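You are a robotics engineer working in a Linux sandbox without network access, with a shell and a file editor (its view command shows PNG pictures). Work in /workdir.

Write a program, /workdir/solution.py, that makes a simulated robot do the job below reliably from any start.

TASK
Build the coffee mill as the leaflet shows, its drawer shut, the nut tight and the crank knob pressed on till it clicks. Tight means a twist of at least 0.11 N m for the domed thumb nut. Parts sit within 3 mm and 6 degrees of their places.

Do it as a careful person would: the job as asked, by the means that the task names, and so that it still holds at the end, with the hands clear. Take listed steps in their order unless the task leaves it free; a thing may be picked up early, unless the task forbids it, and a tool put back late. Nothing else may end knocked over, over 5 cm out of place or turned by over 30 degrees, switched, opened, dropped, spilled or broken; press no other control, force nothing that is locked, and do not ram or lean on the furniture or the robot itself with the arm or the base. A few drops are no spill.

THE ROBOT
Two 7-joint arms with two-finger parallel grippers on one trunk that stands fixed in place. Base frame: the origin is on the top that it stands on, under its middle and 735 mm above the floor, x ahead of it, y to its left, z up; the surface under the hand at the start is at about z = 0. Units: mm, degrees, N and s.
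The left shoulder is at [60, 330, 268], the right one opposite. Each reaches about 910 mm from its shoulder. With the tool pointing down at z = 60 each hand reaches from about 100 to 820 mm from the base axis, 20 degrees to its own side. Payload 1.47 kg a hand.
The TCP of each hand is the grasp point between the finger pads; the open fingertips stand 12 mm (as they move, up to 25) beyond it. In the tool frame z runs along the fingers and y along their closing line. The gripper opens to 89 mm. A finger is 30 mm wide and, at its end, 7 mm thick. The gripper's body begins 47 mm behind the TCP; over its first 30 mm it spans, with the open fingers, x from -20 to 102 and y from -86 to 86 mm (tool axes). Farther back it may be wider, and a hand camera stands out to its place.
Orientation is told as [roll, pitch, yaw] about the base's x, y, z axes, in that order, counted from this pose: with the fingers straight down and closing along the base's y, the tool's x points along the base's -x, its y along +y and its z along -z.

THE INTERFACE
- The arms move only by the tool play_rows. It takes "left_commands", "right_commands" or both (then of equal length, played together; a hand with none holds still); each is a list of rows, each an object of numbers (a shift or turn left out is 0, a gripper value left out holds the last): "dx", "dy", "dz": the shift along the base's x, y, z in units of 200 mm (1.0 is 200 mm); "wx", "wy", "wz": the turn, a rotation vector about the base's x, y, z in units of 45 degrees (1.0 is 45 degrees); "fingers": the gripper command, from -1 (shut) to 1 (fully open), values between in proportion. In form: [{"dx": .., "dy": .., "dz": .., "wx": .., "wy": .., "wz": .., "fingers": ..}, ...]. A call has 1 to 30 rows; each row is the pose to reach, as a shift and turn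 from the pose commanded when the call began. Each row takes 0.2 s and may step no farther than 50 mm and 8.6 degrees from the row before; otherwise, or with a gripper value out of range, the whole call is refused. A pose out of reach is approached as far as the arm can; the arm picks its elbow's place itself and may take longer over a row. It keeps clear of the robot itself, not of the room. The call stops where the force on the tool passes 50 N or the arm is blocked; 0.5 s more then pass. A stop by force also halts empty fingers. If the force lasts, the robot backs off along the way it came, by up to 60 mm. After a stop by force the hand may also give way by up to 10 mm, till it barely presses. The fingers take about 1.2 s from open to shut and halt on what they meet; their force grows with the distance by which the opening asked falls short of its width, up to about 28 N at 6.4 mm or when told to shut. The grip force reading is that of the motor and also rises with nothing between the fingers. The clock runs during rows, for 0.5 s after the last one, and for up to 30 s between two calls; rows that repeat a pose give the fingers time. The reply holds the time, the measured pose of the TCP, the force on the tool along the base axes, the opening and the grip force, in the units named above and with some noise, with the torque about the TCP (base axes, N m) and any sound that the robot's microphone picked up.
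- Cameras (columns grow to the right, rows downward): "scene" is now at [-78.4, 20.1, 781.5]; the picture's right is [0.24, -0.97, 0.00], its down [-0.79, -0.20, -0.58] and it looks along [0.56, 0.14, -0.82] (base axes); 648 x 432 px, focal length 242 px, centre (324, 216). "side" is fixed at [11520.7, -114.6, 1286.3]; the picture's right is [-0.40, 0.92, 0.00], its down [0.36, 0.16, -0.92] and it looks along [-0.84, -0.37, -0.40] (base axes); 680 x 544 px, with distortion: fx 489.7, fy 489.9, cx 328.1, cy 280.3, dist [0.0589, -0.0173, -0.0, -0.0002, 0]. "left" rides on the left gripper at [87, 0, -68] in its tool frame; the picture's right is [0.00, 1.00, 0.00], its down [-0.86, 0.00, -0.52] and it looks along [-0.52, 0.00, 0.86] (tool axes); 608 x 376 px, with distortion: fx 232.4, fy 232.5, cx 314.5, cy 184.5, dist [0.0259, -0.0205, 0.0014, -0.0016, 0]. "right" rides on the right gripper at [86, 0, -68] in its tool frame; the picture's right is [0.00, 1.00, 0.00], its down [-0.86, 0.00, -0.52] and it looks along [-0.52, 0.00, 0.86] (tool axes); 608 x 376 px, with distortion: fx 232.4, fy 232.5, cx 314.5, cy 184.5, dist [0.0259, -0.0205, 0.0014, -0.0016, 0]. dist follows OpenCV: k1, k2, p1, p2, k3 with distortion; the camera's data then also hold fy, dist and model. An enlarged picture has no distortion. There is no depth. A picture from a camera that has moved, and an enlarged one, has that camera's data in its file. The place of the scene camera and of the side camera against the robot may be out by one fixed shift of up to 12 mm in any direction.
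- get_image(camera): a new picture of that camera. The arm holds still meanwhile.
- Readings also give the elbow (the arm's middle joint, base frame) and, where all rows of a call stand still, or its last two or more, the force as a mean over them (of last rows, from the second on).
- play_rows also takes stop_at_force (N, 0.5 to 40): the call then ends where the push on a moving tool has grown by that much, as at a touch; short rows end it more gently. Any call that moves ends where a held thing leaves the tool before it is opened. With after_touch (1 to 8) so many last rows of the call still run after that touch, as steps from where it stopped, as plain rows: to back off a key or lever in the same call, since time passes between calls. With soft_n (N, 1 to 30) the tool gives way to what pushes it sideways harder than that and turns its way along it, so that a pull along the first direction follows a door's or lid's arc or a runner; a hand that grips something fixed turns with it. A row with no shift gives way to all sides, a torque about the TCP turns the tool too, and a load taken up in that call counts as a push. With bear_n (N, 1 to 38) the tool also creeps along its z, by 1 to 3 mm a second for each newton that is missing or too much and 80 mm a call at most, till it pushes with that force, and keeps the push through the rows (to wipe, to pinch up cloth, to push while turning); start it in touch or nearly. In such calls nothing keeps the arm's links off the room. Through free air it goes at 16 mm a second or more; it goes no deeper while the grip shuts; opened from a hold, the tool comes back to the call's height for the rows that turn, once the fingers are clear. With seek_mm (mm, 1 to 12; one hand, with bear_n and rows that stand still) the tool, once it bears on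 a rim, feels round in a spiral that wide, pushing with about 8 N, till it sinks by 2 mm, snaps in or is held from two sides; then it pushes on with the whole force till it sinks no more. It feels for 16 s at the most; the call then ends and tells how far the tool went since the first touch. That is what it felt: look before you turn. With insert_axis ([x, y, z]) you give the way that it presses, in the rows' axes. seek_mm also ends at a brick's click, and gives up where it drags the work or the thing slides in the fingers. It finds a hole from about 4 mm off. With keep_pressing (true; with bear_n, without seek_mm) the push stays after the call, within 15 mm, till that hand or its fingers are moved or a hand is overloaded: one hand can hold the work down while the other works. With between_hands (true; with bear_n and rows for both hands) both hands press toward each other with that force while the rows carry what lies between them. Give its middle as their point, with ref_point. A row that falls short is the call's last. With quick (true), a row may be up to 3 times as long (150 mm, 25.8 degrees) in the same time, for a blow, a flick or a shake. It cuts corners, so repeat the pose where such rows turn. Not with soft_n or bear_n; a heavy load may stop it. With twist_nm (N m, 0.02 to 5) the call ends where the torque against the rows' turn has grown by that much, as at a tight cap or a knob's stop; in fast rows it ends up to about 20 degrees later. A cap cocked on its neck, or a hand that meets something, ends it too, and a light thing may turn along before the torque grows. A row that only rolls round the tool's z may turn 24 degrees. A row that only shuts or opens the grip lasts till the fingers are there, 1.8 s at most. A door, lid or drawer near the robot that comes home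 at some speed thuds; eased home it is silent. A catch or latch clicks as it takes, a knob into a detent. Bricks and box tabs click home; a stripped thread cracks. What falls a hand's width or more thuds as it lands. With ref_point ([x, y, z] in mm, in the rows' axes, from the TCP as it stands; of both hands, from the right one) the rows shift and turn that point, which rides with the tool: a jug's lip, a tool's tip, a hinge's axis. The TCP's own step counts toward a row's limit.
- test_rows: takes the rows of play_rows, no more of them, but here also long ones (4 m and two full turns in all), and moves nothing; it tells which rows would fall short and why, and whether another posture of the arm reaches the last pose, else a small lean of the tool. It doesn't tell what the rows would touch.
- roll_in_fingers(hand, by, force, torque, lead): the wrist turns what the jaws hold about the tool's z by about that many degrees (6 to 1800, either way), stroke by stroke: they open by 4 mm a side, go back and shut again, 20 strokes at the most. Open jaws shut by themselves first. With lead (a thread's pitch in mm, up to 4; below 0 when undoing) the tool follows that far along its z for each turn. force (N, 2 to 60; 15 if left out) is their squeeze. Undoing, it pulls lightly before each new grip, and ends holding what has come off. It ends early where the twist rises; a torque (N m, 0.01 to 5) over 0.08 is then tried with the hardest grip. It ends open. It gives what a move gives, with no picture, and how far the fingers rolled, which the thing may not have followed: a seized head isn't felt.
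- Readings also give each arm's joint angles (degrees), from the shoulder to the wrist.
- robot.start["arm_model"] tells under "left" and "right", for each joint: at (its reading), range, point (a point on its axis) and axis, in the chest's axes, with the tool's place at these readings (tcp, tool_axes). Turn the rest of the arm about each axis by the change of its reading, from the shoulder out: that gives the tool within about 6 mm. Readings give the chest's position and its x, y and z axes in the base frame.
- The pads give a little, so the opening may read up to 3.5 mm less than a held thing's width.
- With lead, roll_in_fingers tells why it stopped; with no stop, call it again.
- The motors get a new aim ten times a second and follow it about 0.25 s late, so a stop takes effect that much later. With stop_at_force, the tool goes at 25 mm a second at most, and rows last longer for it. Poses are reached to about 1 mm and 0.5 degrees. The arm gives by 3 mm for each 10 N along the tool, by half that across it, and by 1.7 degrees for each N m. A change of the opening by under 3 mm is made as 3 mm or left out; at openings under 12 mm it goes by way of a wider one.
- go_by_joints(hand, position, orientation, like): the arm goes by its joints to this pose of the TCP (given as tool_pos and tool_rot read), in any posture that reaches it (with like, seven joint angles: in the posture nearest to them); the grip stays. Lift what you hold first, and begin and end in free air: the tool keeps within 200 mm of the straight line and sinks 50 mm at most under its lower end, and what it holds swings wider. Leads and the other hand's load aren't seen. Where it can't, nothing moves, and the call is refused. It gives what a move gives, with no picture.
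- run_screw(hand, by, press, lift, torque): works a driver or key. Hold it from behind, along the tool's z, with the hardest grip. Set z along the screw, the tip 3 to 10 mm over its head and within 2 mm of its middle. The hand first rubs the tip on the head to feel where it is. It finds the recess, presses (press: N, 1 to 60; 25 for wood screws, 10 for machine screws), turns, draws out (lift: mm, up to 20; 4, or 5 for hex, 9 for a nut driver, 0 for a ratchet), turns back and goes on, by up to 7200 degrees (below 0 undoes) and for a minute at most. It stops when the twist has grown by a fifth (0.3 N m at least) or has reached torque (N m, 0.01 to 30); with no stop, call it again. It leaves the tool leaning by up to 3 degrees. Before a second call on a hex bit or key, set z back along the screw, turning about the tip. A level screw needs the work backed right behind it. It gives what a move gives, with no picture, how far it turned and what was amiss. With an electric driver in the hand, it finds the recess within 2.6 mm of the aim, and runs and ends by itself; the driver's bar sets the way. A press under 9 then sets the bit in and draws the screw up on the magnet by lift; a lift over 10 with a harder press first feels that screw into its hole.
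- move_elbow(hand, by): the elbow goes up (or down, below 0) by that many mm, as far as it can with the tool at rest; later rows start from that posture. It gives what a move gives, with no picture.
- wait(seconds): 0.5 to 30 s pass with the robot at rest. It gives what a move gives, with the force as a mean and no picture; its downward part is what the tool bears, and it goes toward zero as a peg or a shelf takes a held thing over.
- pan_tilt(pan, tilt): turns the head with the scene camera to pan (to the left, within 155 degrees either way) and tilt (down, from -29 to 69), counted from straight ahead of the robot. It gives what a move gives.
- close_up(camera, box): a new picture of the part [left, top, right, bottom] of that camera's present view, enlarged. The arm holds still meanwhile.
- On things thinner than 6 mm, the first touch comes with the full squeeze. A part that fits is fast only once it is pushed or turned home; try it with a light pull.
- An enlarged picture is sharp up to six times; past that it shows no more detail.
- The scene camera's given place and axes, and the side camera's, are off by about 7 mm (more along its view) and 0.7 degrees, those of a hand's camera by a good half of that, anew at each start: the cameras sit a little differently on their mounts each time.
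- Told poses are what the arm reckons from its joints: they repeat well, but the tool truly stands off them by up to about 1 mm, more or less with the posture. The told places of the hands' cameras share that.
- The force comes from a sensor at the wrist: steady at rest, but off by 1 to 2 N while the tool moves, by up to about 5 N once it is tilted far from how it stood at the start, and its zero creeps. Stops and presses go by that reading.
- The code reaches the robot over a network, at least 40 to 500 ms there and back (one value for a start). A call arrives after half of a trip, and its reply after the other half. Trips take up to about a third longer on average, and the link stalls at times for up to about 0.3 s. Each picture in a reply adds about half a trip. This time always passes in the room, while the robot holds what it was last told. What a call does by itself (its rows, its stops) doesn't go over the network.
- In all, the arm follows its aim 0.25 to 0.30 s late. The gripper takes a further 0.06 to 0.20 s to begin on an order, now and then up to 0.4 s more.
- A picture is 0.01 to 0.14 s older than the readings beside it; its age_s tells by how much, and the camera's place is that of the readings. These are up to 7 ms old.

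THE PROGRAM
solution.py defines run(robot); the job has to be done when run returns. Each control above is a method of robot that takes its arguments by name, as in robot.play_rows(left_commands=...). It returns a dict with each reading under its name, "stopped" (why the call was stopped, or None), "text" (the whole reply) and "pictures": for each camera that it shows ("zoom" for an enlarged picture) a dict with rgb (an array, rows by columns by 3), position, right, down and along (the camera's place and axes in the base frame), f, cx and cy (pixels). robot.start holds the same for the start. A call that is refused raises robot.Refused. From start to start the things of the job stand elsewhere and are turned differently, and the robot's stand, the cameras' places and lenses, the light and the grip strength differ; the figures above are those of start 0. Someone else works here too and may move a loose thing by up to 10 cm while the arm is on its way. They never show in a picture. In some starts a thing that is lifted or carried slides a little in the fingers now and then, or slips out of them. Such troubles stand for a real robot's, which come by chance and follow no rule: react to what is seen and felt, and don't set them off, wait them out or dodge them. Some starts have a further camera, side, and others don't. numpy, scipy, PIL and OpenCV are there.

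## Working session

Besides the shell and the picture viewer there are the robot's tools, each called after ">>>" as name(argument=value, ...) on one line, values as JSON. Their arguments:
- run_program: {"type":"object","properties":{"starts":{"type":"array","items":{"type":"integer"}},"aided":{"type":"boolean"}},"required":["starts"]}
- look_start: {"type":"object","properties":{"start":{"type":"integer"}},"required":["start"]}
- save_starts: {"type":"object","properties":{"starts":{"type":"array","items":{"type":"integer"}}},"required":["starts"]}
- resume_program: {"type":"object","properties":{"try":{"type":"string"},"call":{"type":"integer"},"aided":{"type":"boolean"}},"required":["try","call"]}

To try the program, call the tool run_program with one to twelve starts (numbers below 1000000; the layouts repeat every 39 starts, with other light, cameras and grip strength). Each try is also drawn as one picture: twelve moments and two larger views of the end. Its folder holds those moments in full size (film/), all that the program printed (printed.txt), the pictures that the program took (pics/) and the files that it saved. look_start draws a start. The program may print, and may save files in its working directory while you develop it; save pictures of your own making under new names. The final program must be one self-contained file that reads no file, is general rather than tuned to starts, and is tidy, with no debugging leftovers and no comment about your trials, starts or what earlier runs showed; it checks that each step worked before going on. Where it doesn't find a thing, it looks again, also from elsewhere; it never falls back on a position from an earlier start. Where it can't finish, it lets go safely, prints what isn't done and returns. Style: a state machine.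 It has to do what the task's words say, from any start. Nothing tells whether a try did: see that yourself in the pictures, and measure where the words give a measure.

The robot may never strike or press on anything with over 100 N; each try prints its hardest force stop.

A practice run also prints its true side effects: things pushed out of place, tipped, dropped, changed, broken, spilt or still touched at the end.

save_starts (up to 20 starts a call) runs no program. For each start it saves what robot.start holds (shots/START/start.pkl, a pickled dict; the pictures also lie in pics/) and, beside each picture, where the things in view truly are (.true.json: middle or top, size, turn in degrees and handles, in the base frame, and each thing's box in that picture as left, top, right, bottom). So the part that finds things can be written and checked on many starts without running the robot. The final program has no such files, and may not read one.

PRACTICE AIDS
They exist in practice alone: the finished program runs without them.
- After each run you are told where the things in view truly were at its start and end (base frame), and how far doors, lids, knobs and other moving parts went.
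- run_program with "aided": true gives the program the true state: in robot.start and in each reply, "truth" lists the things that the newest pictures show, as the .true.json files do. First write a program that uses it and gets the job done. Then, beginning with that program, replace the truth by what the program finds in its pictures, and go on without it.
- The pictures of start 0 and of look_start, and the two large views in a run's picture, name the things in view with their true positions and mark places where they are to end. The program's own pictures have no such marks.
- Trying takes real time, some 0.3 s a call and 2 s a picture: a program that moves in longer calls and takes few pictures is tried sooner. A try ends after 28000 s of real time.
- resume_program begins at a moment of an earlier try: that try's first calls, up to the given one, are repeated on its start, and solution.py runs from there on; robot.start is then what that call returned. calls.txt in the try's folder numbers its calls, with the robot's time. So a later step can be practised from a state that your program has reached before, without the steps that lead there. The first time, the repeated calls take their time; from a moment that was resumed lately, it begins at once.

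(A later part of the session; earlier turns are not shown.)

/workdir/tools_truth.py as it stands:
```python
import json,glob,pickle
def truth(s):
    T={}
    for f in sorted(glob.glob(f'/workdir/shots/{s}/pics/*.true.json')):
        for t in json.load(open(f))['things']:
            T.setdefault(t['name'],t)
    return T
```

View /tmp/m0.png

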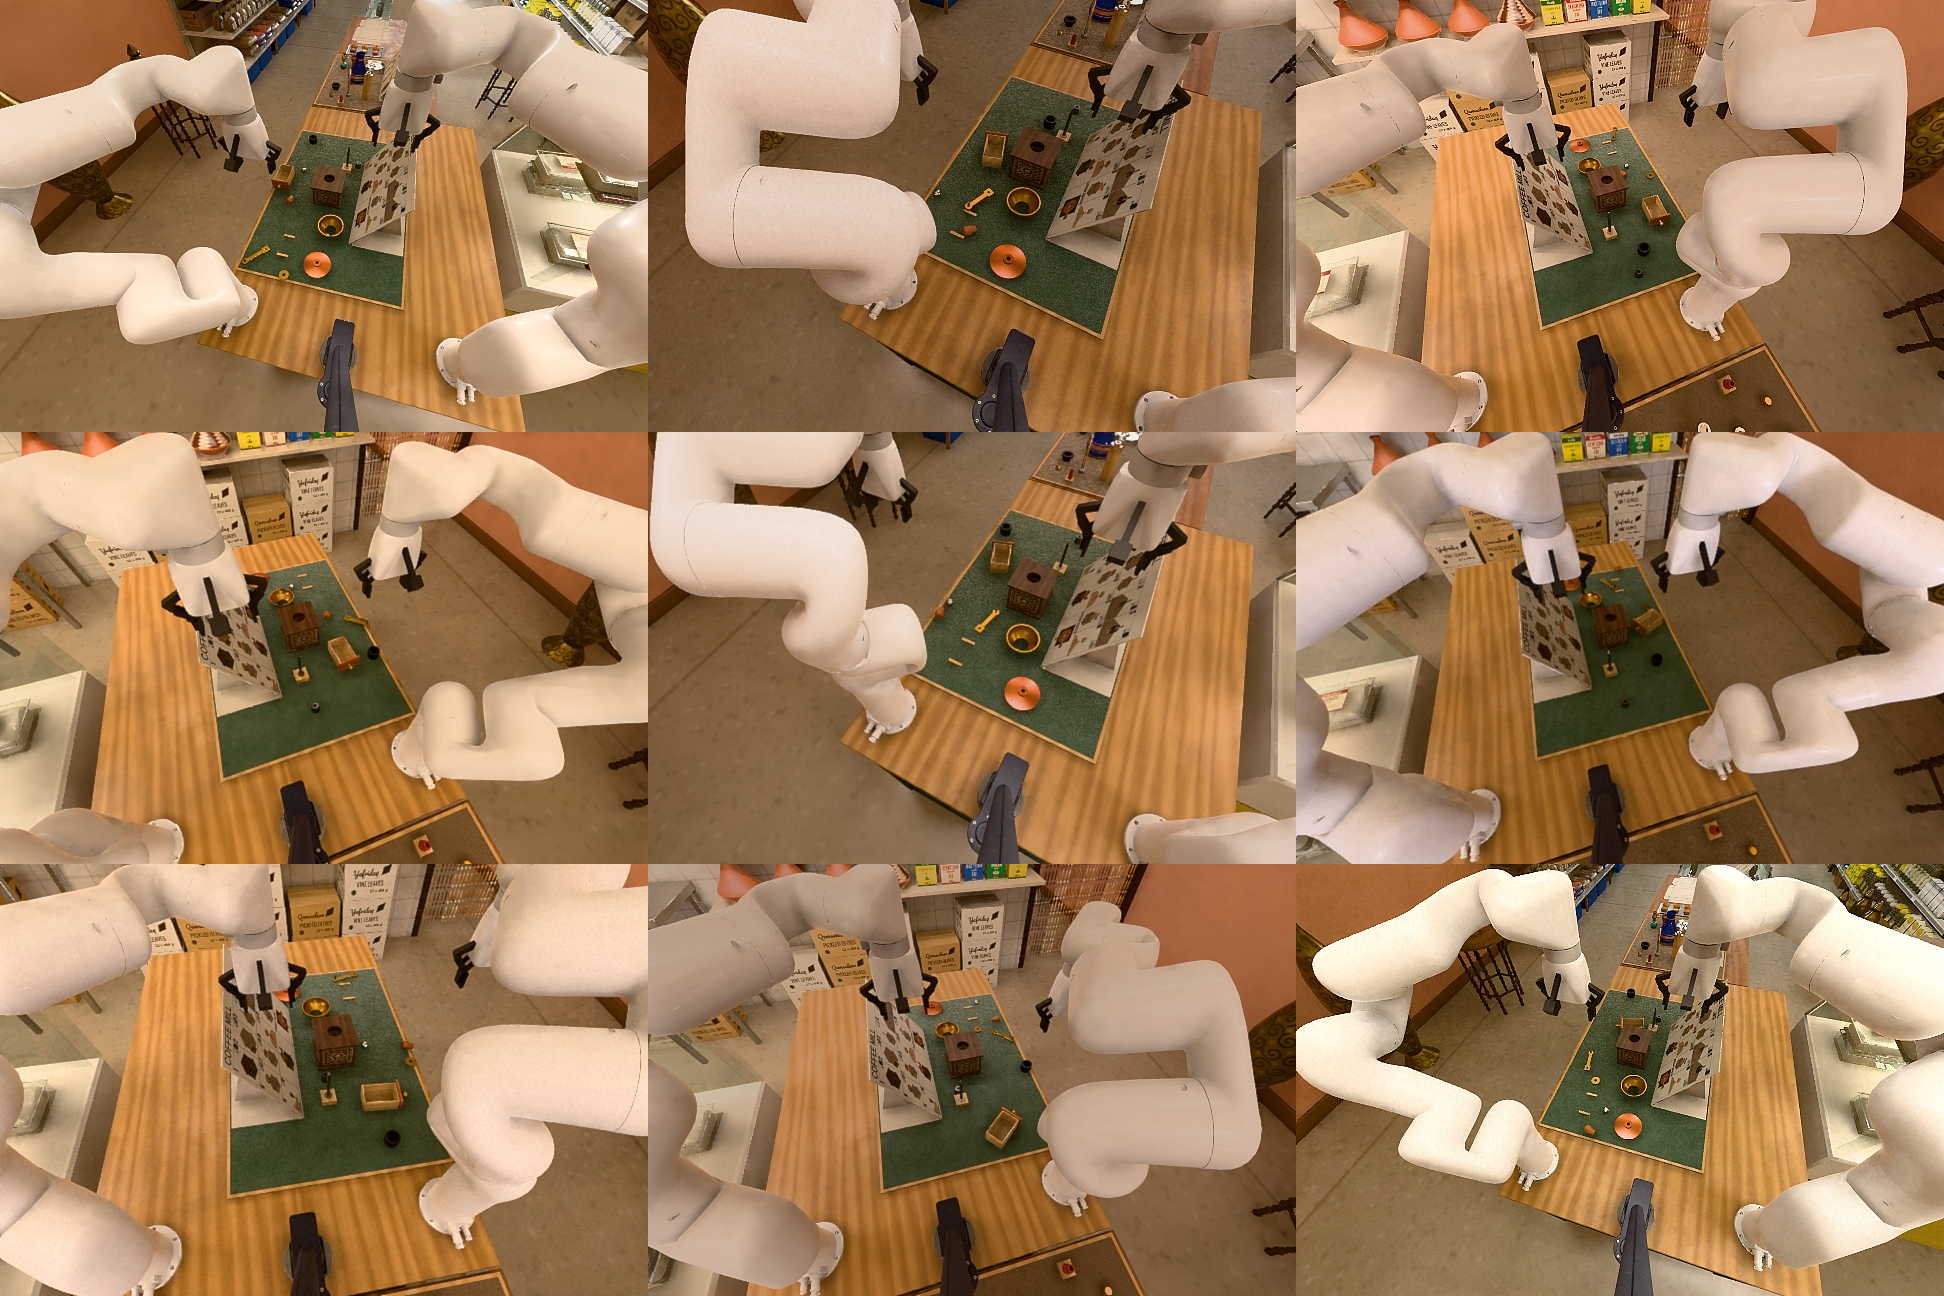

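```bash
cd /workdir; python3 -c "
from tools_truth import *
names=['coffee mill board','inlaid mill case','mill spindle','grounds drawer','cone burr','ring burr','bean hopper','copper hopper lid','setting ring','mill crank','domed thumb nut','wooden crank knob']
print(names)
for s in range(40):
    T=truth(s)
    o=[]
    for n in names:
        if n in T:
            t=T[n]; o.append('%d,%d,%d/%d%s'%(*t['centre'],t['yaw'],('/t%d'%t['tilt'] if t['tilt'] else '')))
        else: o.append('-')
    print(s,' | '.join(o), [n for n in T if n not in names and 'leaflet' not in n])
"
python3 -c "
from tools_truth import *
import collections
S=collections.defaultdict(set)
for s in range(40):
    for n,t in truth(s).items(): S[n].add(tuple(t['size']))
for n in S: print(n,S[n])
"
```

```text
['coffee mill board', 'inlaid mill case', 'mill spindle', 'grounds drawer', 'cone burr', 'ring burr', 'bean hopper', 'copper hopper lid', 'setting ring', 'mill crank', 'domed thumb nut', 'wooden crank knob']
0 555,108,14/180 | 555,152,58/180 | 715,108,73/180 | 578,355,34/-90 | 745,62,22/-176 | 863,302,24/-93 | 385,108,31/180 | 244,122,21/-94 | 183,219,13/13 | 228,336,22/139 | 657,290,19/46 | 484,296,21/-92/t77 []
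1 555,108,14/180 | 555,152,58/180 | 715,108,73/180 | 562,282,34/106 | 857,109,22/45 | 755,168,24/-135 | 405,125,31/20 | 241,97,21/117 | 244,348,13/177 | 376,244,26/158/t5 | 340,361,19/-2 | 274,224,21/-128/t77 []
2 545,-158,14/0 | 545,-202,58/0 | 385,-158,73/0 | 403,-336,34/-92 | 215,-195,22/-124 | 285,-241,24/52 | 693,-175,31/72 | 866,-179,21/-22 | 592,-400,13/-11 | 898,-350,22/154 | 672,-327,19/-170 | 630,-297,21/-76/t77 []
3 545,-108,14/0 | 545,-152,58/0 | 385,-108,73/0 | 402,-257,34/-85 | 265,-116,22/136 | 385,-356,24/-93 | 714,-131,31/163 | 882,-69,21/126 | 532,-378,13/11 | 533,-360,30/-140/t10 | 796,-190,19/98 | 599,-269,21/-113/t77 []
4 555,108,14/-180 | 555,152,58/-180 | 715,108,73/-180 | 669,300,34/107 | 882,94,22/59 | 806,343,24/176 | 385,108,31/-180 | 249,49,21/-24 | 236,366,13/-27 | 418,229,22/-13 | 424,362,19/-39 | 374,368,21/-77/t77 []
5 545,-108,14/0 | 545,-152,58/0 | 385,-108,73/0 | 545,-294,34/-155 | 251,-124,22/64 | 379,-277,24/-106 | 715,-108,31/0 | 876,-49,21/-118 | 643,-334,13/9 | 828,-212,22/-149 | 639,-212,19/100 | 919,-279,21/-146/t77 []
6 545,-108,14/0 | 545,-152,58/0 | 385,-108,73/0 | 354,-258,34/-5 | 452,-111,22/102 | 232,-246,24/-124 | 710,-123,31/6 | 839,-39,21/-136 | 469,-373,13/134 | 888,-258,22/103 | 551,-252,19/-160 | 527,-380,21/169/t76 []
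7 545,-108,14/0 | 545,-152,58/0 | 385,-108,73/0 | 253,-213,34/39 | 424,-106,22/3 | 465,-369,24/109 | 693,-125,31/-65 | 881,-93,21/92 | 705,-253,13/151 | 642,-344,22/-138 | 873,-292,19/100 | 739,-341,21/-12/t77 []
8 555,108,14/180 | 555,152,58/180 | 715,108,73/-180 | 688,205,34/-164 | 785,97,22/-112 | 919,262,24/18 | 385,108,31/-180 | 246,89,21/14 | 388,256,13/-144 | 473,314,22/10 | 279,179,19/173 | 194,208,21/169/t77 []
9 545,-108,14/0 | 545,-152,58/0 | 385,-108,73/0 | 448,-293,34/-6 | 229,-49,22/-146 | 350,-258,24/113 | 705,-97,31/96 | 850,-117,21/110 | 626,-274,13/-135 | 627,-339,22/75 | 556,-320,19/174 | 907,-229,21/172/t77 []
10 545,-108,14/0 | 545,-152,58/0 | 385,-108,73/0 | 446,-324,34/63 | 222,-57,22/-118 | 318,-215,24/136 | 707,-127,31/159 | 855,-103,21/-167 | 602,-267,13/144 | 731,-250,26/167/t5 | 620,-353,19/89 | 868,-305,21/-79/t77 []
11 545,-108,14/0 | 545,-152,58/0 | 385,-108,73/0 | 414,-320,34/-29 | 220,-108,22/173 | 249,-246,24/10 | 715,-108,31/0 | 875,-109,21/-124 | 823,-317,13/-78 | 552,-297,22/-77 | 617,-361,19/66 | 614,-259,21/33/t77 []
12 545,-108,14/0 | 545,-152,58/0 | 385,-108,73/0 | 321,-280,34/-23 | 438,-79,22/-143 | 506,-316,24/-86 | 715,-108,31/0 | 878,-117,21/-58 | 748,-212,13/28 | 656,-378,22/-166 | 633,-273,19/117 | 577,-275,21/-137/t77 []
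13 545,-108,14/0 | 545,-152,58/0 | 385,-108,73/0 | 476,-322,34/86 | 275,-130,22/-112 | 303,-284,24/102 | 698,-118,31/38 | 860,-79,21/115 | 871,-186,13/-172 | 605,-277,22/-127 | 773,-318,19/117 | 595,-373,21/-10/t77 []
14 555,108,14/-180 | 555,152,58/-180 | 715,108,73/-180 | 567,312,34/-108 | 855,111,22/81 | 727,361,24/86 | 370,131,31/-4 | 208,79,21/59 | 417,363,13/80 | 301,243,22/129 | 187,279,19/-104 | 320,354,21/138/t77 []
15 555,108,14/-180 | 555,152,58/-180 | 715,108,73/-180 | 722,332,34/-2 | 673,134,22/132 | 800,279,24/104 | 385,108,31/-180 | 245,94,21/-150 | 224,353,13/-137 | 383,242,22/90 | 194,300,19/-34 | 511,346,21/61/t77 []
16 545,-108,14/0 | 545,-152,58/0 | 385,-108,73/0 | 395,-317,34/-111 | 241,-61,22/74 | 189,-258,24/139 | 715,-108,31/0 | 835,-81,21/-99 | 810,-375,13/-11 | 559,-319,22/154 | 671,-321,19/72 | 735,-353,21/81/t77 []
17 545,-108,14/0 | 545,-152,58/0 | 385,-108,73/0 | 265,-301,34/-4 | 218,-116,22/-154 | 219,-178,24/160 | 680,-135,31/-96 | 809,-138,21/-140 | 647,-277,13/-143 | 792,-286,22/-121 | 500,-264,19/61 | 590,-336,21/74/t77 []
18 545,-108,14/0 | 545,-152,58/0 | 385,-108,73/0 | 268,-273,34/-93 | 205,-84,22/-125 | 357,-167,24/-31 | 704,-138,31/5 | 888,-70,21/-38 | 644,-328,13/-75 | 430,-320,22/146 | 628,-383,19/-180 | 769,-297,21/17/t77 []
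19 555,108,14/180 | 555,152,58/180 | 715,108,73/180 | 677,296,34/-149 | 798,66,22/104 | 892,284,24/101 | 367,108,31/-89 | 235,125,21/-178 | 446,342,13/-76 | 316,219,26/155/t32 | 562,350,19/31 | 223,329,21/-1/t77 []
20 555,108,14/180 | 555,152,58/180 | 715,108,73/-180 | 607,306,34/-125 | 810,66,22/121 | 760,314,24/100 | 406,126,31/72 | 262,106,21/11 | 208,217,13/-136 | 460,334,22/-21 | 276,188,19/-104 | 340,313,21/59/t77 []
21 555,108,14/-180 | 555,152,58/-180 | 715,108,73/-180 | 699,233,34/109 | 887,95,22/-139 | 823,334,24/60 | 404,117,31/111 | 233,40,21/171 | 327,308,13/-57 | 509,354,22/53 | 271,276,19/117 | 251,196,21/162/t77 []
22 555,108,14/-180 | 555,152,58/-180 | 715,108,73/-180 | 707,344,34/144 | 809,63,22/146 | 723,162,24/124 | 416,111,31/-132 | 265,40,21/-63 | 215,295,13/-3 | 232,311,22/-44 | 455,337,19/65 | 577,310,21/28/t77 []
23 545,-158,14/0 | 545,-202,58/0 | 385,-158,73/0 | 410,-380,34/-135 | 250,-88,22/7 | 213,-261,24/-150 | 689,-149,31/2 | 828,-113,21/-13 | 748,-383,13/-59 | 746,-325,26/170/t29 | 552,-407,19/113 | 593,-347,21/146/t77 []
24 545,-108,14/0 | 545,-152,58/0 | 385,-108,73/0 | 267,-307,34/125 | 219,-119,22/-93 | 494,-353,24/-178 | 732,-100,31/-83 | 874,-88,21/147 | 574,-361,13/163 | 895,-254,26/155/t6 | 598,-272,19/152 | 897,-326,21/-33/t77 []
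25 555,108,14/180 | 555,152,58/180 | 715,108,73/180 | 751,195,34/-88 | 846,64,22/88 | 610,254,24/6 | 385,108,31/180 | 235,76,21/-94 | 454,204,13/61 | 220,266,22/-102 | 438,354,19/-126 | 391,266,21/-98/t77 []
26 545,-108,14/0 | 545,-152,58/0 | 385,-108,73/0 | 182,-259,34/-146 | 211,-92,22/32 | 482,-278,24/-145 | 715,-108,31/0 | 876,-144,21/-90 | 657,-268,13/126 | 663,-327,22/-116 | 679,-202,19/-32 | 582,-358,21/-101/t77 []
27 545,-108,14/0 | 545,-152,58/0 | 385,-108,73/0 | 196,-198,34/179 | 351,-70,22/174 | 494,-306,24/-165 | 695,-140,31/51 | 892,-116,21/-120 | 590,-331,13/177 | 605,-354,26/34/t32 | 749,-261,19/-52 | 621,-263,21/37/t77 []
28 545,-108,14/0 | 545,-152,58/0 | 385,-108,73/0 | 430,-315,34/-108 | 208,-82,22/-88 | 261,-177,24/0 | 715,-108,31/0 | 840,-125,21/121 | 741,-305,13/-37 | 615,-359,22/26 | 609,-254,19/17 | 647,-262,21/87/t77 []
29 - | 555,152,58/-180 | 715,108,73/-180 | 686,240,34/-158 | 800,31,22/117 | 908,257,24/-26 | 365,106,31/3 | 219,60,21/-174 | 184,224,13/105 | 217,175,22/28 | 480,251,19/-48 | 284,363,21/-144/t77 []
30 545,-108,14/0 | 545,-152,58/0 | 385,-108,73/0 | 261,-223,34/173 | 252,-118,22/-120 | 257,-330,24/-172 | 703,-148,31/-44 | 879,-115,21/-47 | 676,-278,13/-179 | 624,-381,22/-1 | 616,-265,19/60 | 593,-315,21/-9/t77 []
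31 545,-108,14/0 | 545,-152,58/0 | 385,-108,73/0 | 274,-237,34/-46 | 251,-117,22/85 | 526,-303,24/-125 | 715,-108,31/0 | 839,-116,21/101 | 394,-274,13/71 | 636,-198,22/93 | 775,-324,19/-152 | 657,-295,21/47/t77 []
32 545,-108,14/0 | 545,-152,58/0 | 385,-108,73/0 | 350,-299,34/-177 | 209,-102,22/47 | 252,-263,24/113 | 715,-108,31/0 | 845,-138,21/0 | 481,-335,13/-167 | 601,-323,22/-32 | 697,-197,19/-96 | 514,-276,21/-144/t77 []
33 545,-108,14/0 | 545,-152,58/0 | 385,-108,73/0 | 435,-309,34/40 | 224,-101,22/-26 | 215,-156,24/-86 | 691,-100,31/-170 | 846,-112,21/-45 | 575,-367,13/95 | 869,-304,22/-177 | 617,-290,19/127 | 686,-269,21/102/t77 []
34 545,-108,14/0 | 545,-152,58/0 | 385,-108,73/0 | 351,-320,34/-85 | 274,-55,22/-14 | 357,-203,24/-110 | 715,-108,31/0 | 879,-100,21/108 | 778,-284,13/30 | 923,-248,22/159 | 649,-325,19/-6 | 711,-364,21/6/t77 []
35 545,-158,14/0 | 545,-202,58/0 | 385,-158,73/0 | 200,-219,34/-172 | 249,-116,22/126 | 258,-349,24/40 | 713,-177,31/166 | 866,-184,21/75 | 448,-314,13/137 | 635,-327,22/152 | 741,-421,19/45 | 550,-350,21/40/t77 []
36 545,-108,14/0 | 545,-152,58/0 | 385,-108,73/0 | 354,-263,34/52 | 444,-123,22/165 | 226,-189,24/178 | 715,-108,31/0 | 889,-75,21/-78 | 727,-202,13/175 | 837,-251,29/45/t9 | 530,-364,19/-147 | 546,-290,21/25/t77 []
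37 545,-108,14/0 | 545,-152,58/0 | 385,-108,73/0 | 362,-315,34/-94 | 234,-90,22/-150 | 504,-349,24/105 | 733,-110,31/-95 | 893,-92,21/161 | - | 696,-238,29/-44/t9 | 855,-340,19/-66 | 626,-316,21/141/t77 []
38 545,-108,14/0 | 545,-152,58/0 | 385,-108,73/0 | 309,-331,34/-52 | 273,-74,22/108 | 394,-192,24/-120 | 704,-126,31/-170 | 862,-82,21/-127 | 494,-370,13/-115 | 855,-348,22/101 | 570,-276,19/139 | 574,-333,21/-143/t77 []
39 555,108,14/180 | 555,152,58/180 | 715,108,73/180 | 578,355,34/-90 | 745,62,22/-176 | 863,302,24/-93 | 385,108,31/180 | 244,122,21/-94 | 183,219,13/13 | 228,336,22/139 | 657,290,19/46 | 484,296,21/-92/t77 []
grounds drawer {(72.0, 120.0, 50.0)}
mill spindle {(22.0, 22.0, 125.0)}
cone burr {(27.0, 26.0, 25.0)}
ring burr {(40.0, 40.0, 30.0)}
bean hopper {(91.0, 91.0, 44.0)}
copper hopper lid {(92.0, 88.0, 24.0)}
setting ring {(34.0, 34.0, 8.0)}
mill crank {(99.0, 22.0, 26.0)}
domed thumb nut {(23.0, 23.0, 20.0)}
wooden crank knob {(27.0, 26.0, 36.0)}
coffee mill leaflet {(420.0, 193.0, 265.0)}
inlaid mill case {(124.0, 118.0, 98.0)}
coffee mill board {(780.0, 560.0, 27.0)}
```

>>> look_start(start=3)

```text
time: 0.0
left_tool_pos: [319.7, 25.6, 392.4]
left_tool_rot: [-0.1, 0.0, 0.0]
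left_force: [0.0, 0.0, 0.1]
left_moment: [-0.02, 0.01, 0.0]
left_finger_gap: 88.8
left_grasp_force: 0.1
left_joint angles: [40.1, -14.1, 7.9, 104.4, 2.0, 89.5, -132.3]
left_elbow: [40.0, 338.1, 565.0]
right_tool_pos: [363.6, -332.6, 332.8]
right_tool_rot: [-0.1, 0.0, 0.0]
right_force: [0.0, 0.1, -0.1]
right_moment: [-0.01, 0.0, 0.0]
right_finger_gap: 88.8
right_grasp_force: 0.1
right_joint angles: [58.3, -48.1, -37.4, 128.6, -27.0, 92.7, -150.1]
right_elbow: [-13.0, -509.2, 494.9]
chest position: [0.1, -0.0, 268.0]
chest axes: [[1.0, -0.0002, 0.0], [0.0002, 1.0, 0.0], [0.0, 0.0, 1.0]]
head pan, tilt: [-18.4, 53.7]
pictures: runs/003_start3/pics/000_scene.png, runs/003_start3/pics/000_right.png, runs/003_start3/pics/000_left.png, runs/003_start3/pics/000_side.png
```

```bash
cd /workdir; cat > solution.py <<'E'
import numpy as np, os, sys, time
from scipy.spatial.transform import Rotation as Rot
R0=np.diag([-1.,1,-1])
def rpy(r): return Rot.from_euler('xyz',r,degrees=True).as_matrix()@R0
def run(robot):
    print(os.getcwd(), os.listdir('.'), os.path.exists('/workdir/tools_truth.py'), sys.version)
    print([a for a in dir(robot) if not a.startswith('_')])
    st={'r':robot.start}
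    def move(h,p,r):
        p0=np.array(st['r'][h+'_tool_pos']); Ra=rpy(st['r'][h+'_tool_rot'])
        w=Rot.from_matrix(rpy(r)@Ra.T).as_rotvec(degrees=True); d=np.array(p)-p0
        n=int(max(np.linalg.norm(d)/40,np.linalg.norm(w)/8))+1
        rows=[dict(zip(['dx','dy','dz','wx','wy','wz'],[float(v) for v in np.r_[d/200,w/45]*(i+1)/n])) for i in range(n)]
        st['r']=robot.play_rows(**{h+'_commands':rows})
        print(st['r']['text']); print(list(st['r'].keys()), list(st['r']['pictures']))
    r=robot.close_up(camera='scene',box=[330,120,440,260]); print(r['text'], {k:v for k,v in r['pictures']['zoom'].items() if k!='rgb'}, r['pictures']['zoom']['rgb'].shape)
    move('right',[400,-330,380],[0,0,0])
    move('left',[555,200,300],[-20,0,-90])
    move('left',[555,130,260],[0,-22,-90])
    r=robot.get_image(camera='left')
    for box in ([100,0,500,260],[100,0,310,140],[300,0,510,140],[100,120,310,260],[300,120,510,260]):
        r=robot.close_up(camera='left',box=box); print(r['text'], {k:v for k,v in r['pictures']['zoom'].items() if k!='rgb'}, r['pictures']['zoom']['rgb'].shape)
E
```

```text
(no output)
```

>>> run_program(starts=[0], aided=true)

```text
start 0: the program ran to its end; ended at 13 s after 10 calls; force stops 0; side effects: none; picture: runs/004_start0/film.png
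truly, at the start (base frame, mm): grounds drawer middle [578.0, 355.0, 34.0], turned -90.0 degrees; mill spindle middle [715.0, 108.0, 73.0], turned 180.0 degrees; cone burr middle [745.0, 62.0, 22.0], turned -176.0 degrees; ring burr middle [863.0, 302.0, 24.0], turned -93.0 degrees; bean hopper middle [385.0, 108.0, 31.0], turned 180.0 degrees; copper hopper lid middle [244.0, 122.0, 21.0], turned -94.0 degrees; setting ring middle [183.0, 219.0, 13.0], turned 13.0 degrees; mill crank middle [228.0, 336.0, 22.0], turned 139.0 degrees; domed thumb nut middle [657.0, 290.0, 19.0], turned 46.0 degrees; wooden crank knob middle [484.0, 296.0, 21.0], turned -92.0 degrees; coffee mill leaflet middle [555.0, -63.0, 142.0], turned 180.0 degrees; inlaid mill case middle [555.0, 152.0, 58.0], turned 180.0 degrees; coffee mill board middle [555.0, 108.0, 14.0], turned 180.0 degrees
truly, at the end (base frame, mm): grounds drawer middle [578.0, 355.0, 34.0], turned -90.0 degrees; mill spindle middle [715.0, 108.0, 73.0], turned 180.0 degrees; cone burr middle [745.0, 62.0, 22.0], turned -176.0 degrees; ring burr middle [863.0, 302.0, 24.0], turned -93.0 degrees; bean hopper middle [385.0, 108.0, 31.0], turned 180.0 degrees; copper hopper lid middle [244.0, 122.0, 21.0], turned -94.0 degrees; setting ring middle [183.0, 219.0, 13.0], turned 13.0 degrees; mill crank middle [228.0, 336.0, 22.0], turned 139.0 degrees; domed thumb nut middle [657.0, 290.0, 19.0], turned 46.0 degrees; wooden crank knob middle [484.0, 296.0, 21.0], turned -92.0 degrees; inlaid mill case middle [555.0, 152.0, 58.0], turned 180.0 degrees; coffee mill board middle [555.0, 108.0, 14.0], turned 180.0 degrees; coffee mill leaflet middle [555.0, -63.0, 142.0], turned 180.0 degrees
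 1: joint 7 at its end (1 is at the shoulder); short by 22.0 mm and 6.0 degrees)
right_tool_pos: [400.3, -329.2, 380.1]
right_tool_rot: [0.0, 0.0, 0.0]
right_force: [0.1, 0.1, 0.0]
right_moment: [-0.01, 0.01, 0.01]
right_finger_gap: 88.9
right_grasp_force: 0.1
right_joint angles: [13.8, -26.1, -10.0, 116.5, -4.4, 89.3, -175.2]
right_elbow: [-18.1, -359.1, 554.1]
left joints allow a turn about the tool's z of: [0.0, -350.0]
chest position: [-0.0, 0.1, 268.0]
chest axes: [[1.0, 0.0, 0.0], [0.0, 1.0, 0.0], [0.0, 0.0, 1.0]]
head pan, tilt: [13.9, 54.7]
['stopped', 'text', 'time', 'left_tool_pos', 'left_tool_rot', 'left_force', 'left_moment', 'left_finger_gap', 'left_grasp_force', 'left_joint angles', 'left_elbow', 'left hand out of reach, approached as far as the arm can', 'right_tool_pos', 'right_tool_rot', 'right_force', 'right_moment', 'right_finger_gap', 'right_grasp_force', 'right_joint angles', 'right_elbow', "left joints allow a turn about the tool's z of", 'chest position', 'chest axes', 'head pan, tilt', 'truth', 'pictures'] []
1.45 times; it has an f, cx and cy of its own {'position': array([488.7, 314.3, 369.6]), 'right': array([ 0.8799,  0.4015, -0.2543]), 'down': array([ 0.4753, -0.7493,  0.4612]), 'along': array([-0.0054, -0.5267, -0.85  ]), 'f': 335.9, 'cx': 324.4, 'cy': 268.9, 'age_s': 0.042} (378, 608, 3)
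2.66 times; it has an f, cx and cy of its own {'position': array([488.7, 314.3, 369.6]), 'right': array([ 0.8799,  0.4015, -0.2543]), 'down': array([ 0.4753, -0.7493,  0.4612]), 'along': array([-0.0054, -0.5267, -0.85  ]), 'f': 618.8, 'cx': 596.2, 'cy': 495.4, 'age_s': 0.034} (378, 608, 3)
2.66 times; it has an f, cx and cy of its own {'position': array([488.7, 314.3, 369.6]), 'right': array([ 0.8799,  0.4015, -0.2543]), 'down': array([ 0.4753, -0.7493,  0.4612]), 'along': array([-0.0054, -0.5267, -0.85  ]), 'f': 618.3, 'cx': 60.4, 'cy': 495.6, 'age_s': 0.05} (378, 608, 3)
2.71 times; it has an f, cx and cy of its own {'position': array([488.7, 314.3, 369.6]), 'right': array([ 0.8799,  0.4015, -0.2543]), 'down': array([ 0.4753, -0.7493,  0.4613]), 'along': array([-0.0054, -0.5268, -0.85  ]), 'f': 628.8, 'cx': 597.1, 'cy': 174.1, 'age_s': 0.03} (378, 608, 3)
2.70 times; it has an f, cx and cy of its own {'position': array([488.7, 314.3, 369.6]), 'right': array([ 0.8799,  0.4015, -0.2543]), 'down': array([ 0.4753, -0.7493,  0.4613]), 'along': array([-0.0054, -0.5268, -0.85  ]), 'f': 628.3, 'cx': 60.0, 'cy': 174.3, 'age_s': 0.043} (378, 608, 3)
```

```bash
cd /workdir; ls -R runs/004_start0; cat runs/004_start0/printed.txt | cut -c1-400 | head -90; cat runs/004_start0/calls.txt | cut -c1-300
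```

```text
runs/004_start0:
calls.txt
film
film.png
pics
printed.txt
solution.py

runs/004_start0/film:
00_0s.png
01_0s.png
02_7s.png
03_7s.png
04_7s.png
05_7s.png
06_13s.png
07_13s.png
08_13s.png
09_13s.png
10_13s.png
11_13s.png

runs/004_start0/pics:
000_left.json
000_left.png
000_right.json
000_right.png
000_scene.json
000_scene.png
000_side.json
000_side.png
001_zoom.json
001_zoom.png
006_left.json
006_left.png
007_zoom.json
007_zoom.png
008_zoom.json
008_zoom.png
009_zoom.json
009_zoom.png
010_zoom.json
010_zoom.png
011_zoom.json
011_zoom.png
/workdir/runs/004_start0 ['.link', 'solution.py', 'printed.txt', 'pics'] True 3.13.15 (main, Aug  5 2026, 12:25:43) [GCC 15.3.0]
['Refused', 'start']
3.09 times; it has an f, cx and cy of its own {'position': array([-78.4,  20.1, 781.5]), 'right': array([ 0.2394, -0.9709,  0.    ]), 'down': array([-0.7925, -0.1954, -0.5778]), 'along': array([ 0.561 ,  0.1383, -0.8162]), 'f': 747.8, 'cx': 135.8, 'cy': 296.2, 'age_s': 0.041} (432, 648, 3)
time: 3.8
left_tool_pos: [371.5, 327.0, 306.2]
left_tool_rot: [0.0, -0.1, 0.0]
left_force: [0.0, 0.1, 0.1]
left_moment: [-0.02, 0.0, -0.01]
left_finger_gap: 88.9
left_grasp_force: 0.0
left_joint angles: [43.1, -40.2, -30.8, 133.2, -19.5, 83.1, -159.0]
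left_elbow: [-35.1, 455.1, 521.1]
right_tool_pos: [400.2, -329.3, 380.2]
right_tool_rot: [0.0, 0.0, 0.0]
right_force: [0.0, -0.1, 0.1]
right_moment: [0.01, 0.01, -0.01]
right_finger_gap: 88.9
right_grasp_force: 0.1
right_joint angles: [13.8, -26.2, -10.0, 116.5, -4.4, 89.3, -175.2]
right_elbow: [-18.1, -359.1, 554.1]
right joints allow a turn about the tool's z of: [360.0, 0.0]
chest position: [-0.0, 0.1, 268.0]
chest axes: [[1.0, 0.0, 0.0], [0.0, 1.0, 0.0], [0.0, 0.0, 1.0]]
head pan, tilt: [13.9, 54.7]
['stopped', 'text', 'time', 'left_tool_pos', 'left_tool_rot', 'left_force', 'left_moment', 'left_finger_gap', 'left_grasp_force', 'left_joint angles', 'left_elbow', 'right_tool_pos', 'right_tool_rot', 'right_force', 'right_moment', 'right_finger_gap', 'right_grasp_force', 'right_joint angles', 'right_elbow', "right joints allow a turn about the tool's z of", 'chest position', 'chest axes', 'head p
time: 7.3
left_tool_pos: [504.9, 235.8, 302.7]
left_tool_rot: [-15.1, 3.2, -65.7]
left_force: [-0.1, 0.1, -0.1]
left_moment: [-0.02, -0.01, 0.0]
left_finger_gap: 88.9
left_grasp_force: 0.0
left_joint angles: [155.4, -97.0, -32.6, 85.2, -82.1, 150.6, -175.4]
left_elbow: [341.0, 427.0, 276.1]
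left hand out of reach, approached as far as the arm can: row 9 (row 9: joint 7 at its end (1 is at the shoulder); short by 5.0 mm and 2.0 degrees)
right_tool_pos: [400.3, -329.4, 380.2]
right_tool_rot: [0.0, 0.0, 0.0]
right_force: [-0.3, 0.0, -0.2]
right_moment: [0.0, -0.05, 0.01]
right_finger_gap: 88.9
right_grasp_force: 0.1
right_joint angles: [13.8, -26.1, -10.0, 116.5, -4.4, 89.3, -175.2]
right_elbow: [-18.1, -359.1, 554.1]
left joints allow a turn about the tool's z of: [0.0, -360.0]
chest position: [-0.0, 0.1, 268.0]
chest axes: [[1.0, 0.0, 0.0], [0.0, 1.0, 0.0], [0.0, 0.0, 1.0]]
head pan, tilt: [13.9, 54.7]
['stopped', 'text', 'time', 'left_tool_pos', 'left_tool_rot', 'left_force', 'left_moment', 'left_finger_gap', 'left_grasp_force', 'left_joint angles', 'left_elbow', 'left hand out of reach, approached as far as the arm can', 'right_tool_pos', 'right_tool_rot', 'right_force', 'right_moment', 'right_finger_gap', 'right_grasp_force', 'right_joint angles', 'right_elbow', "left joints allow a turn abou
time: 9.4
left_tool_pos: [506.3, 231.5, 300.6]
left_tool_rot: [-14.7, 2.6, -66.3]
left_force: [-0.1, -0.5, -0.3]
left_moment: [0.05, -0.01, -0.01]
left_finger_gap: 88.9
left_grasp_force: 0.0
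left_joint angles: [161.0, -100.4, -25.6, 85.7, -88.7, 155.8, -175.5]
left_elbow: [348.1, 404.9, 262.1]
left hand out of reach, approached as far as the arm can: row 1 (row 1: joint 7 at its end (1 is at the shoulder); short by 22.0 mm and 6.0 degrees)
right_tool_pos: [400.3, -329.2, 380.1]
right_tool_rot: [0.0, 0.0, 0.0]
right_force: [0.1, 0.1, 0.0]
right_moment: [-0.01, 0.01, 0.01]
right_finger_gap: 88.9
right_grasp_force: 0.1
right_joint angles: [13.8, -26.1, -10.0, 116.5, -4.4, 89.3, -175.2]
right_elbow: [-18.1, -359.1, 554.1]
left joints allow a turn about the tool's z of: [0.0, -350.0]
chest position: [-0.0, 0.1, 268.0]
chest axes: [[1.0, 0.0, 0.0], [0.0, 1.0, 0.0], [0.0, 0.0, 1.0]]
head pan, tilt: [13.9, 54.7]
['stopped', 'text', 'time', 'left_tool_pos', 'left_tool_rot', 'left_force', 'left_moment', 'left_finger_gap', 'left_grasp_force', 'left_joint angles', 'left_elbow', 'left hand out of reach, approached as far as the arm can', 'right_tool_pos', 'right_tool_rot', 'right_force', 'right_moment', 'right_finger_gap', 'right_grasp_force', 'right_joint angles', 'right_elbow', "left joints allow a turn abou
1.45 times; it has an f, cx and cy of its own {'position': array([488.7, 314.3, 369.6]), 'right': array([ 0.8799,  0.4015, -0.2543]), 'down': array([ 0.4753, -0.7493,  0.4612]), 'along': array([-0.0054, -0.5267, -0.85  ]), 'f': 335.9, 'cx': 324.4, 'cy': 268.9, 'age_s': 0.042} (378, 608, 3)
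2.66 times; it has an f, cx and cy of its own {'position': array([488.7, 314.3, 369.6]), 'right': array([ 0.8799,  0.4015, -0.2543]), 'down': array([ 0.4753, -0.7493,  0.4612]), 'along': array([-0.0054, -0.5267, -0.85  ]), 'f': 618.8, 'cx': 596.2, 'cy': 495.4, 'age_s': 0.034} (378, 608, 3)
2.66 times; it has an f, cx and cy of its own {'position': array([488.7, 314.3, 369.6]), 'right': array([ 0.8799,  0.4015, -0.2543]), 'down': array([ 0.4753, -0.7493,  0.4612]), 'along': array([-0.0054, -0.5267, -0.85  ]), 'f': 618.3, 'cx': 60.4, 'cy': 495.6, 'age_s': 0.05} (378, 608, 3)
2.71 times; it has an f, cx and cy of its own {'position': array([488.7, 314.3, 369.6]), 'right': array([ 0.8799,  0.4015, -0.2543]), 'down': array([ 0.4753, -0.7493,  0.4613]), 'along': array([-0.0054, -0.5268, -0.85  ]), 'f': 628.8, 'cx': 597.1, 'cy': 174.1, 'age_s': 0.03} (378, 608, 3)
2.70 times; it has an f, cx and cy of its own {'position': array([488.7, 314.3, 369.6]), 'right': array([ 0.8799,  0.4015, -0.2543]), 'down': array([ 0.4753, -0.7493,  0.4613]), 'along': array([-0.0054, -0.5268, -0.85  ]), 'f': 628.3, 'cx': 60.0, 'cy': 174.3, 'age_s': 0.043} (378, 608, 3)
1 0.3 s close_up
2 3.8 s play_rows
3 7.3 s play_rows
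4 9.4 s play_rows
5 9.9 s get_image
6 10.5 s close_up
7 11.1 s close_up
8 11.7 s close_up
9 12.3 s close_up
10 12.9 s close_up
```

View /workdir/runs/004_start0/film.png

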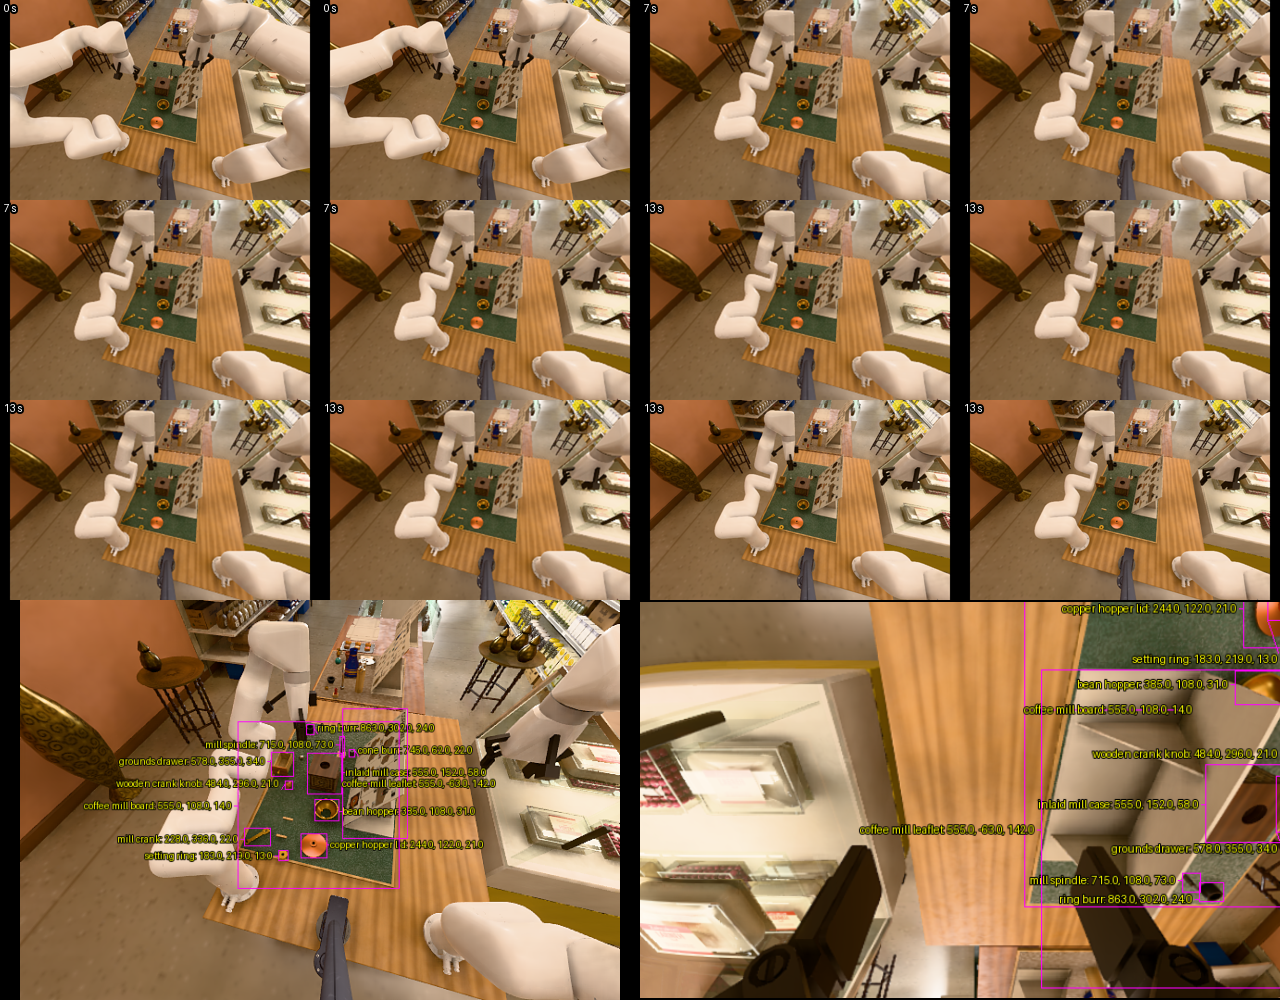

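```bash
cd /workdir/runs/004_start0/pics; python3 -c "
from PIL import Image
W=Image.new('RGB',(608*2,378*3))
for i,n in enumerate(['006_left','007_zoom','008_zoom','009_zoom','010_zoom','011_zoom']):
    W.paste(Image.open(n+'.png'),((i%2)*608,(i//2)*378))
W.save('/tmp/a.png')"
```

```text
(no output)
```

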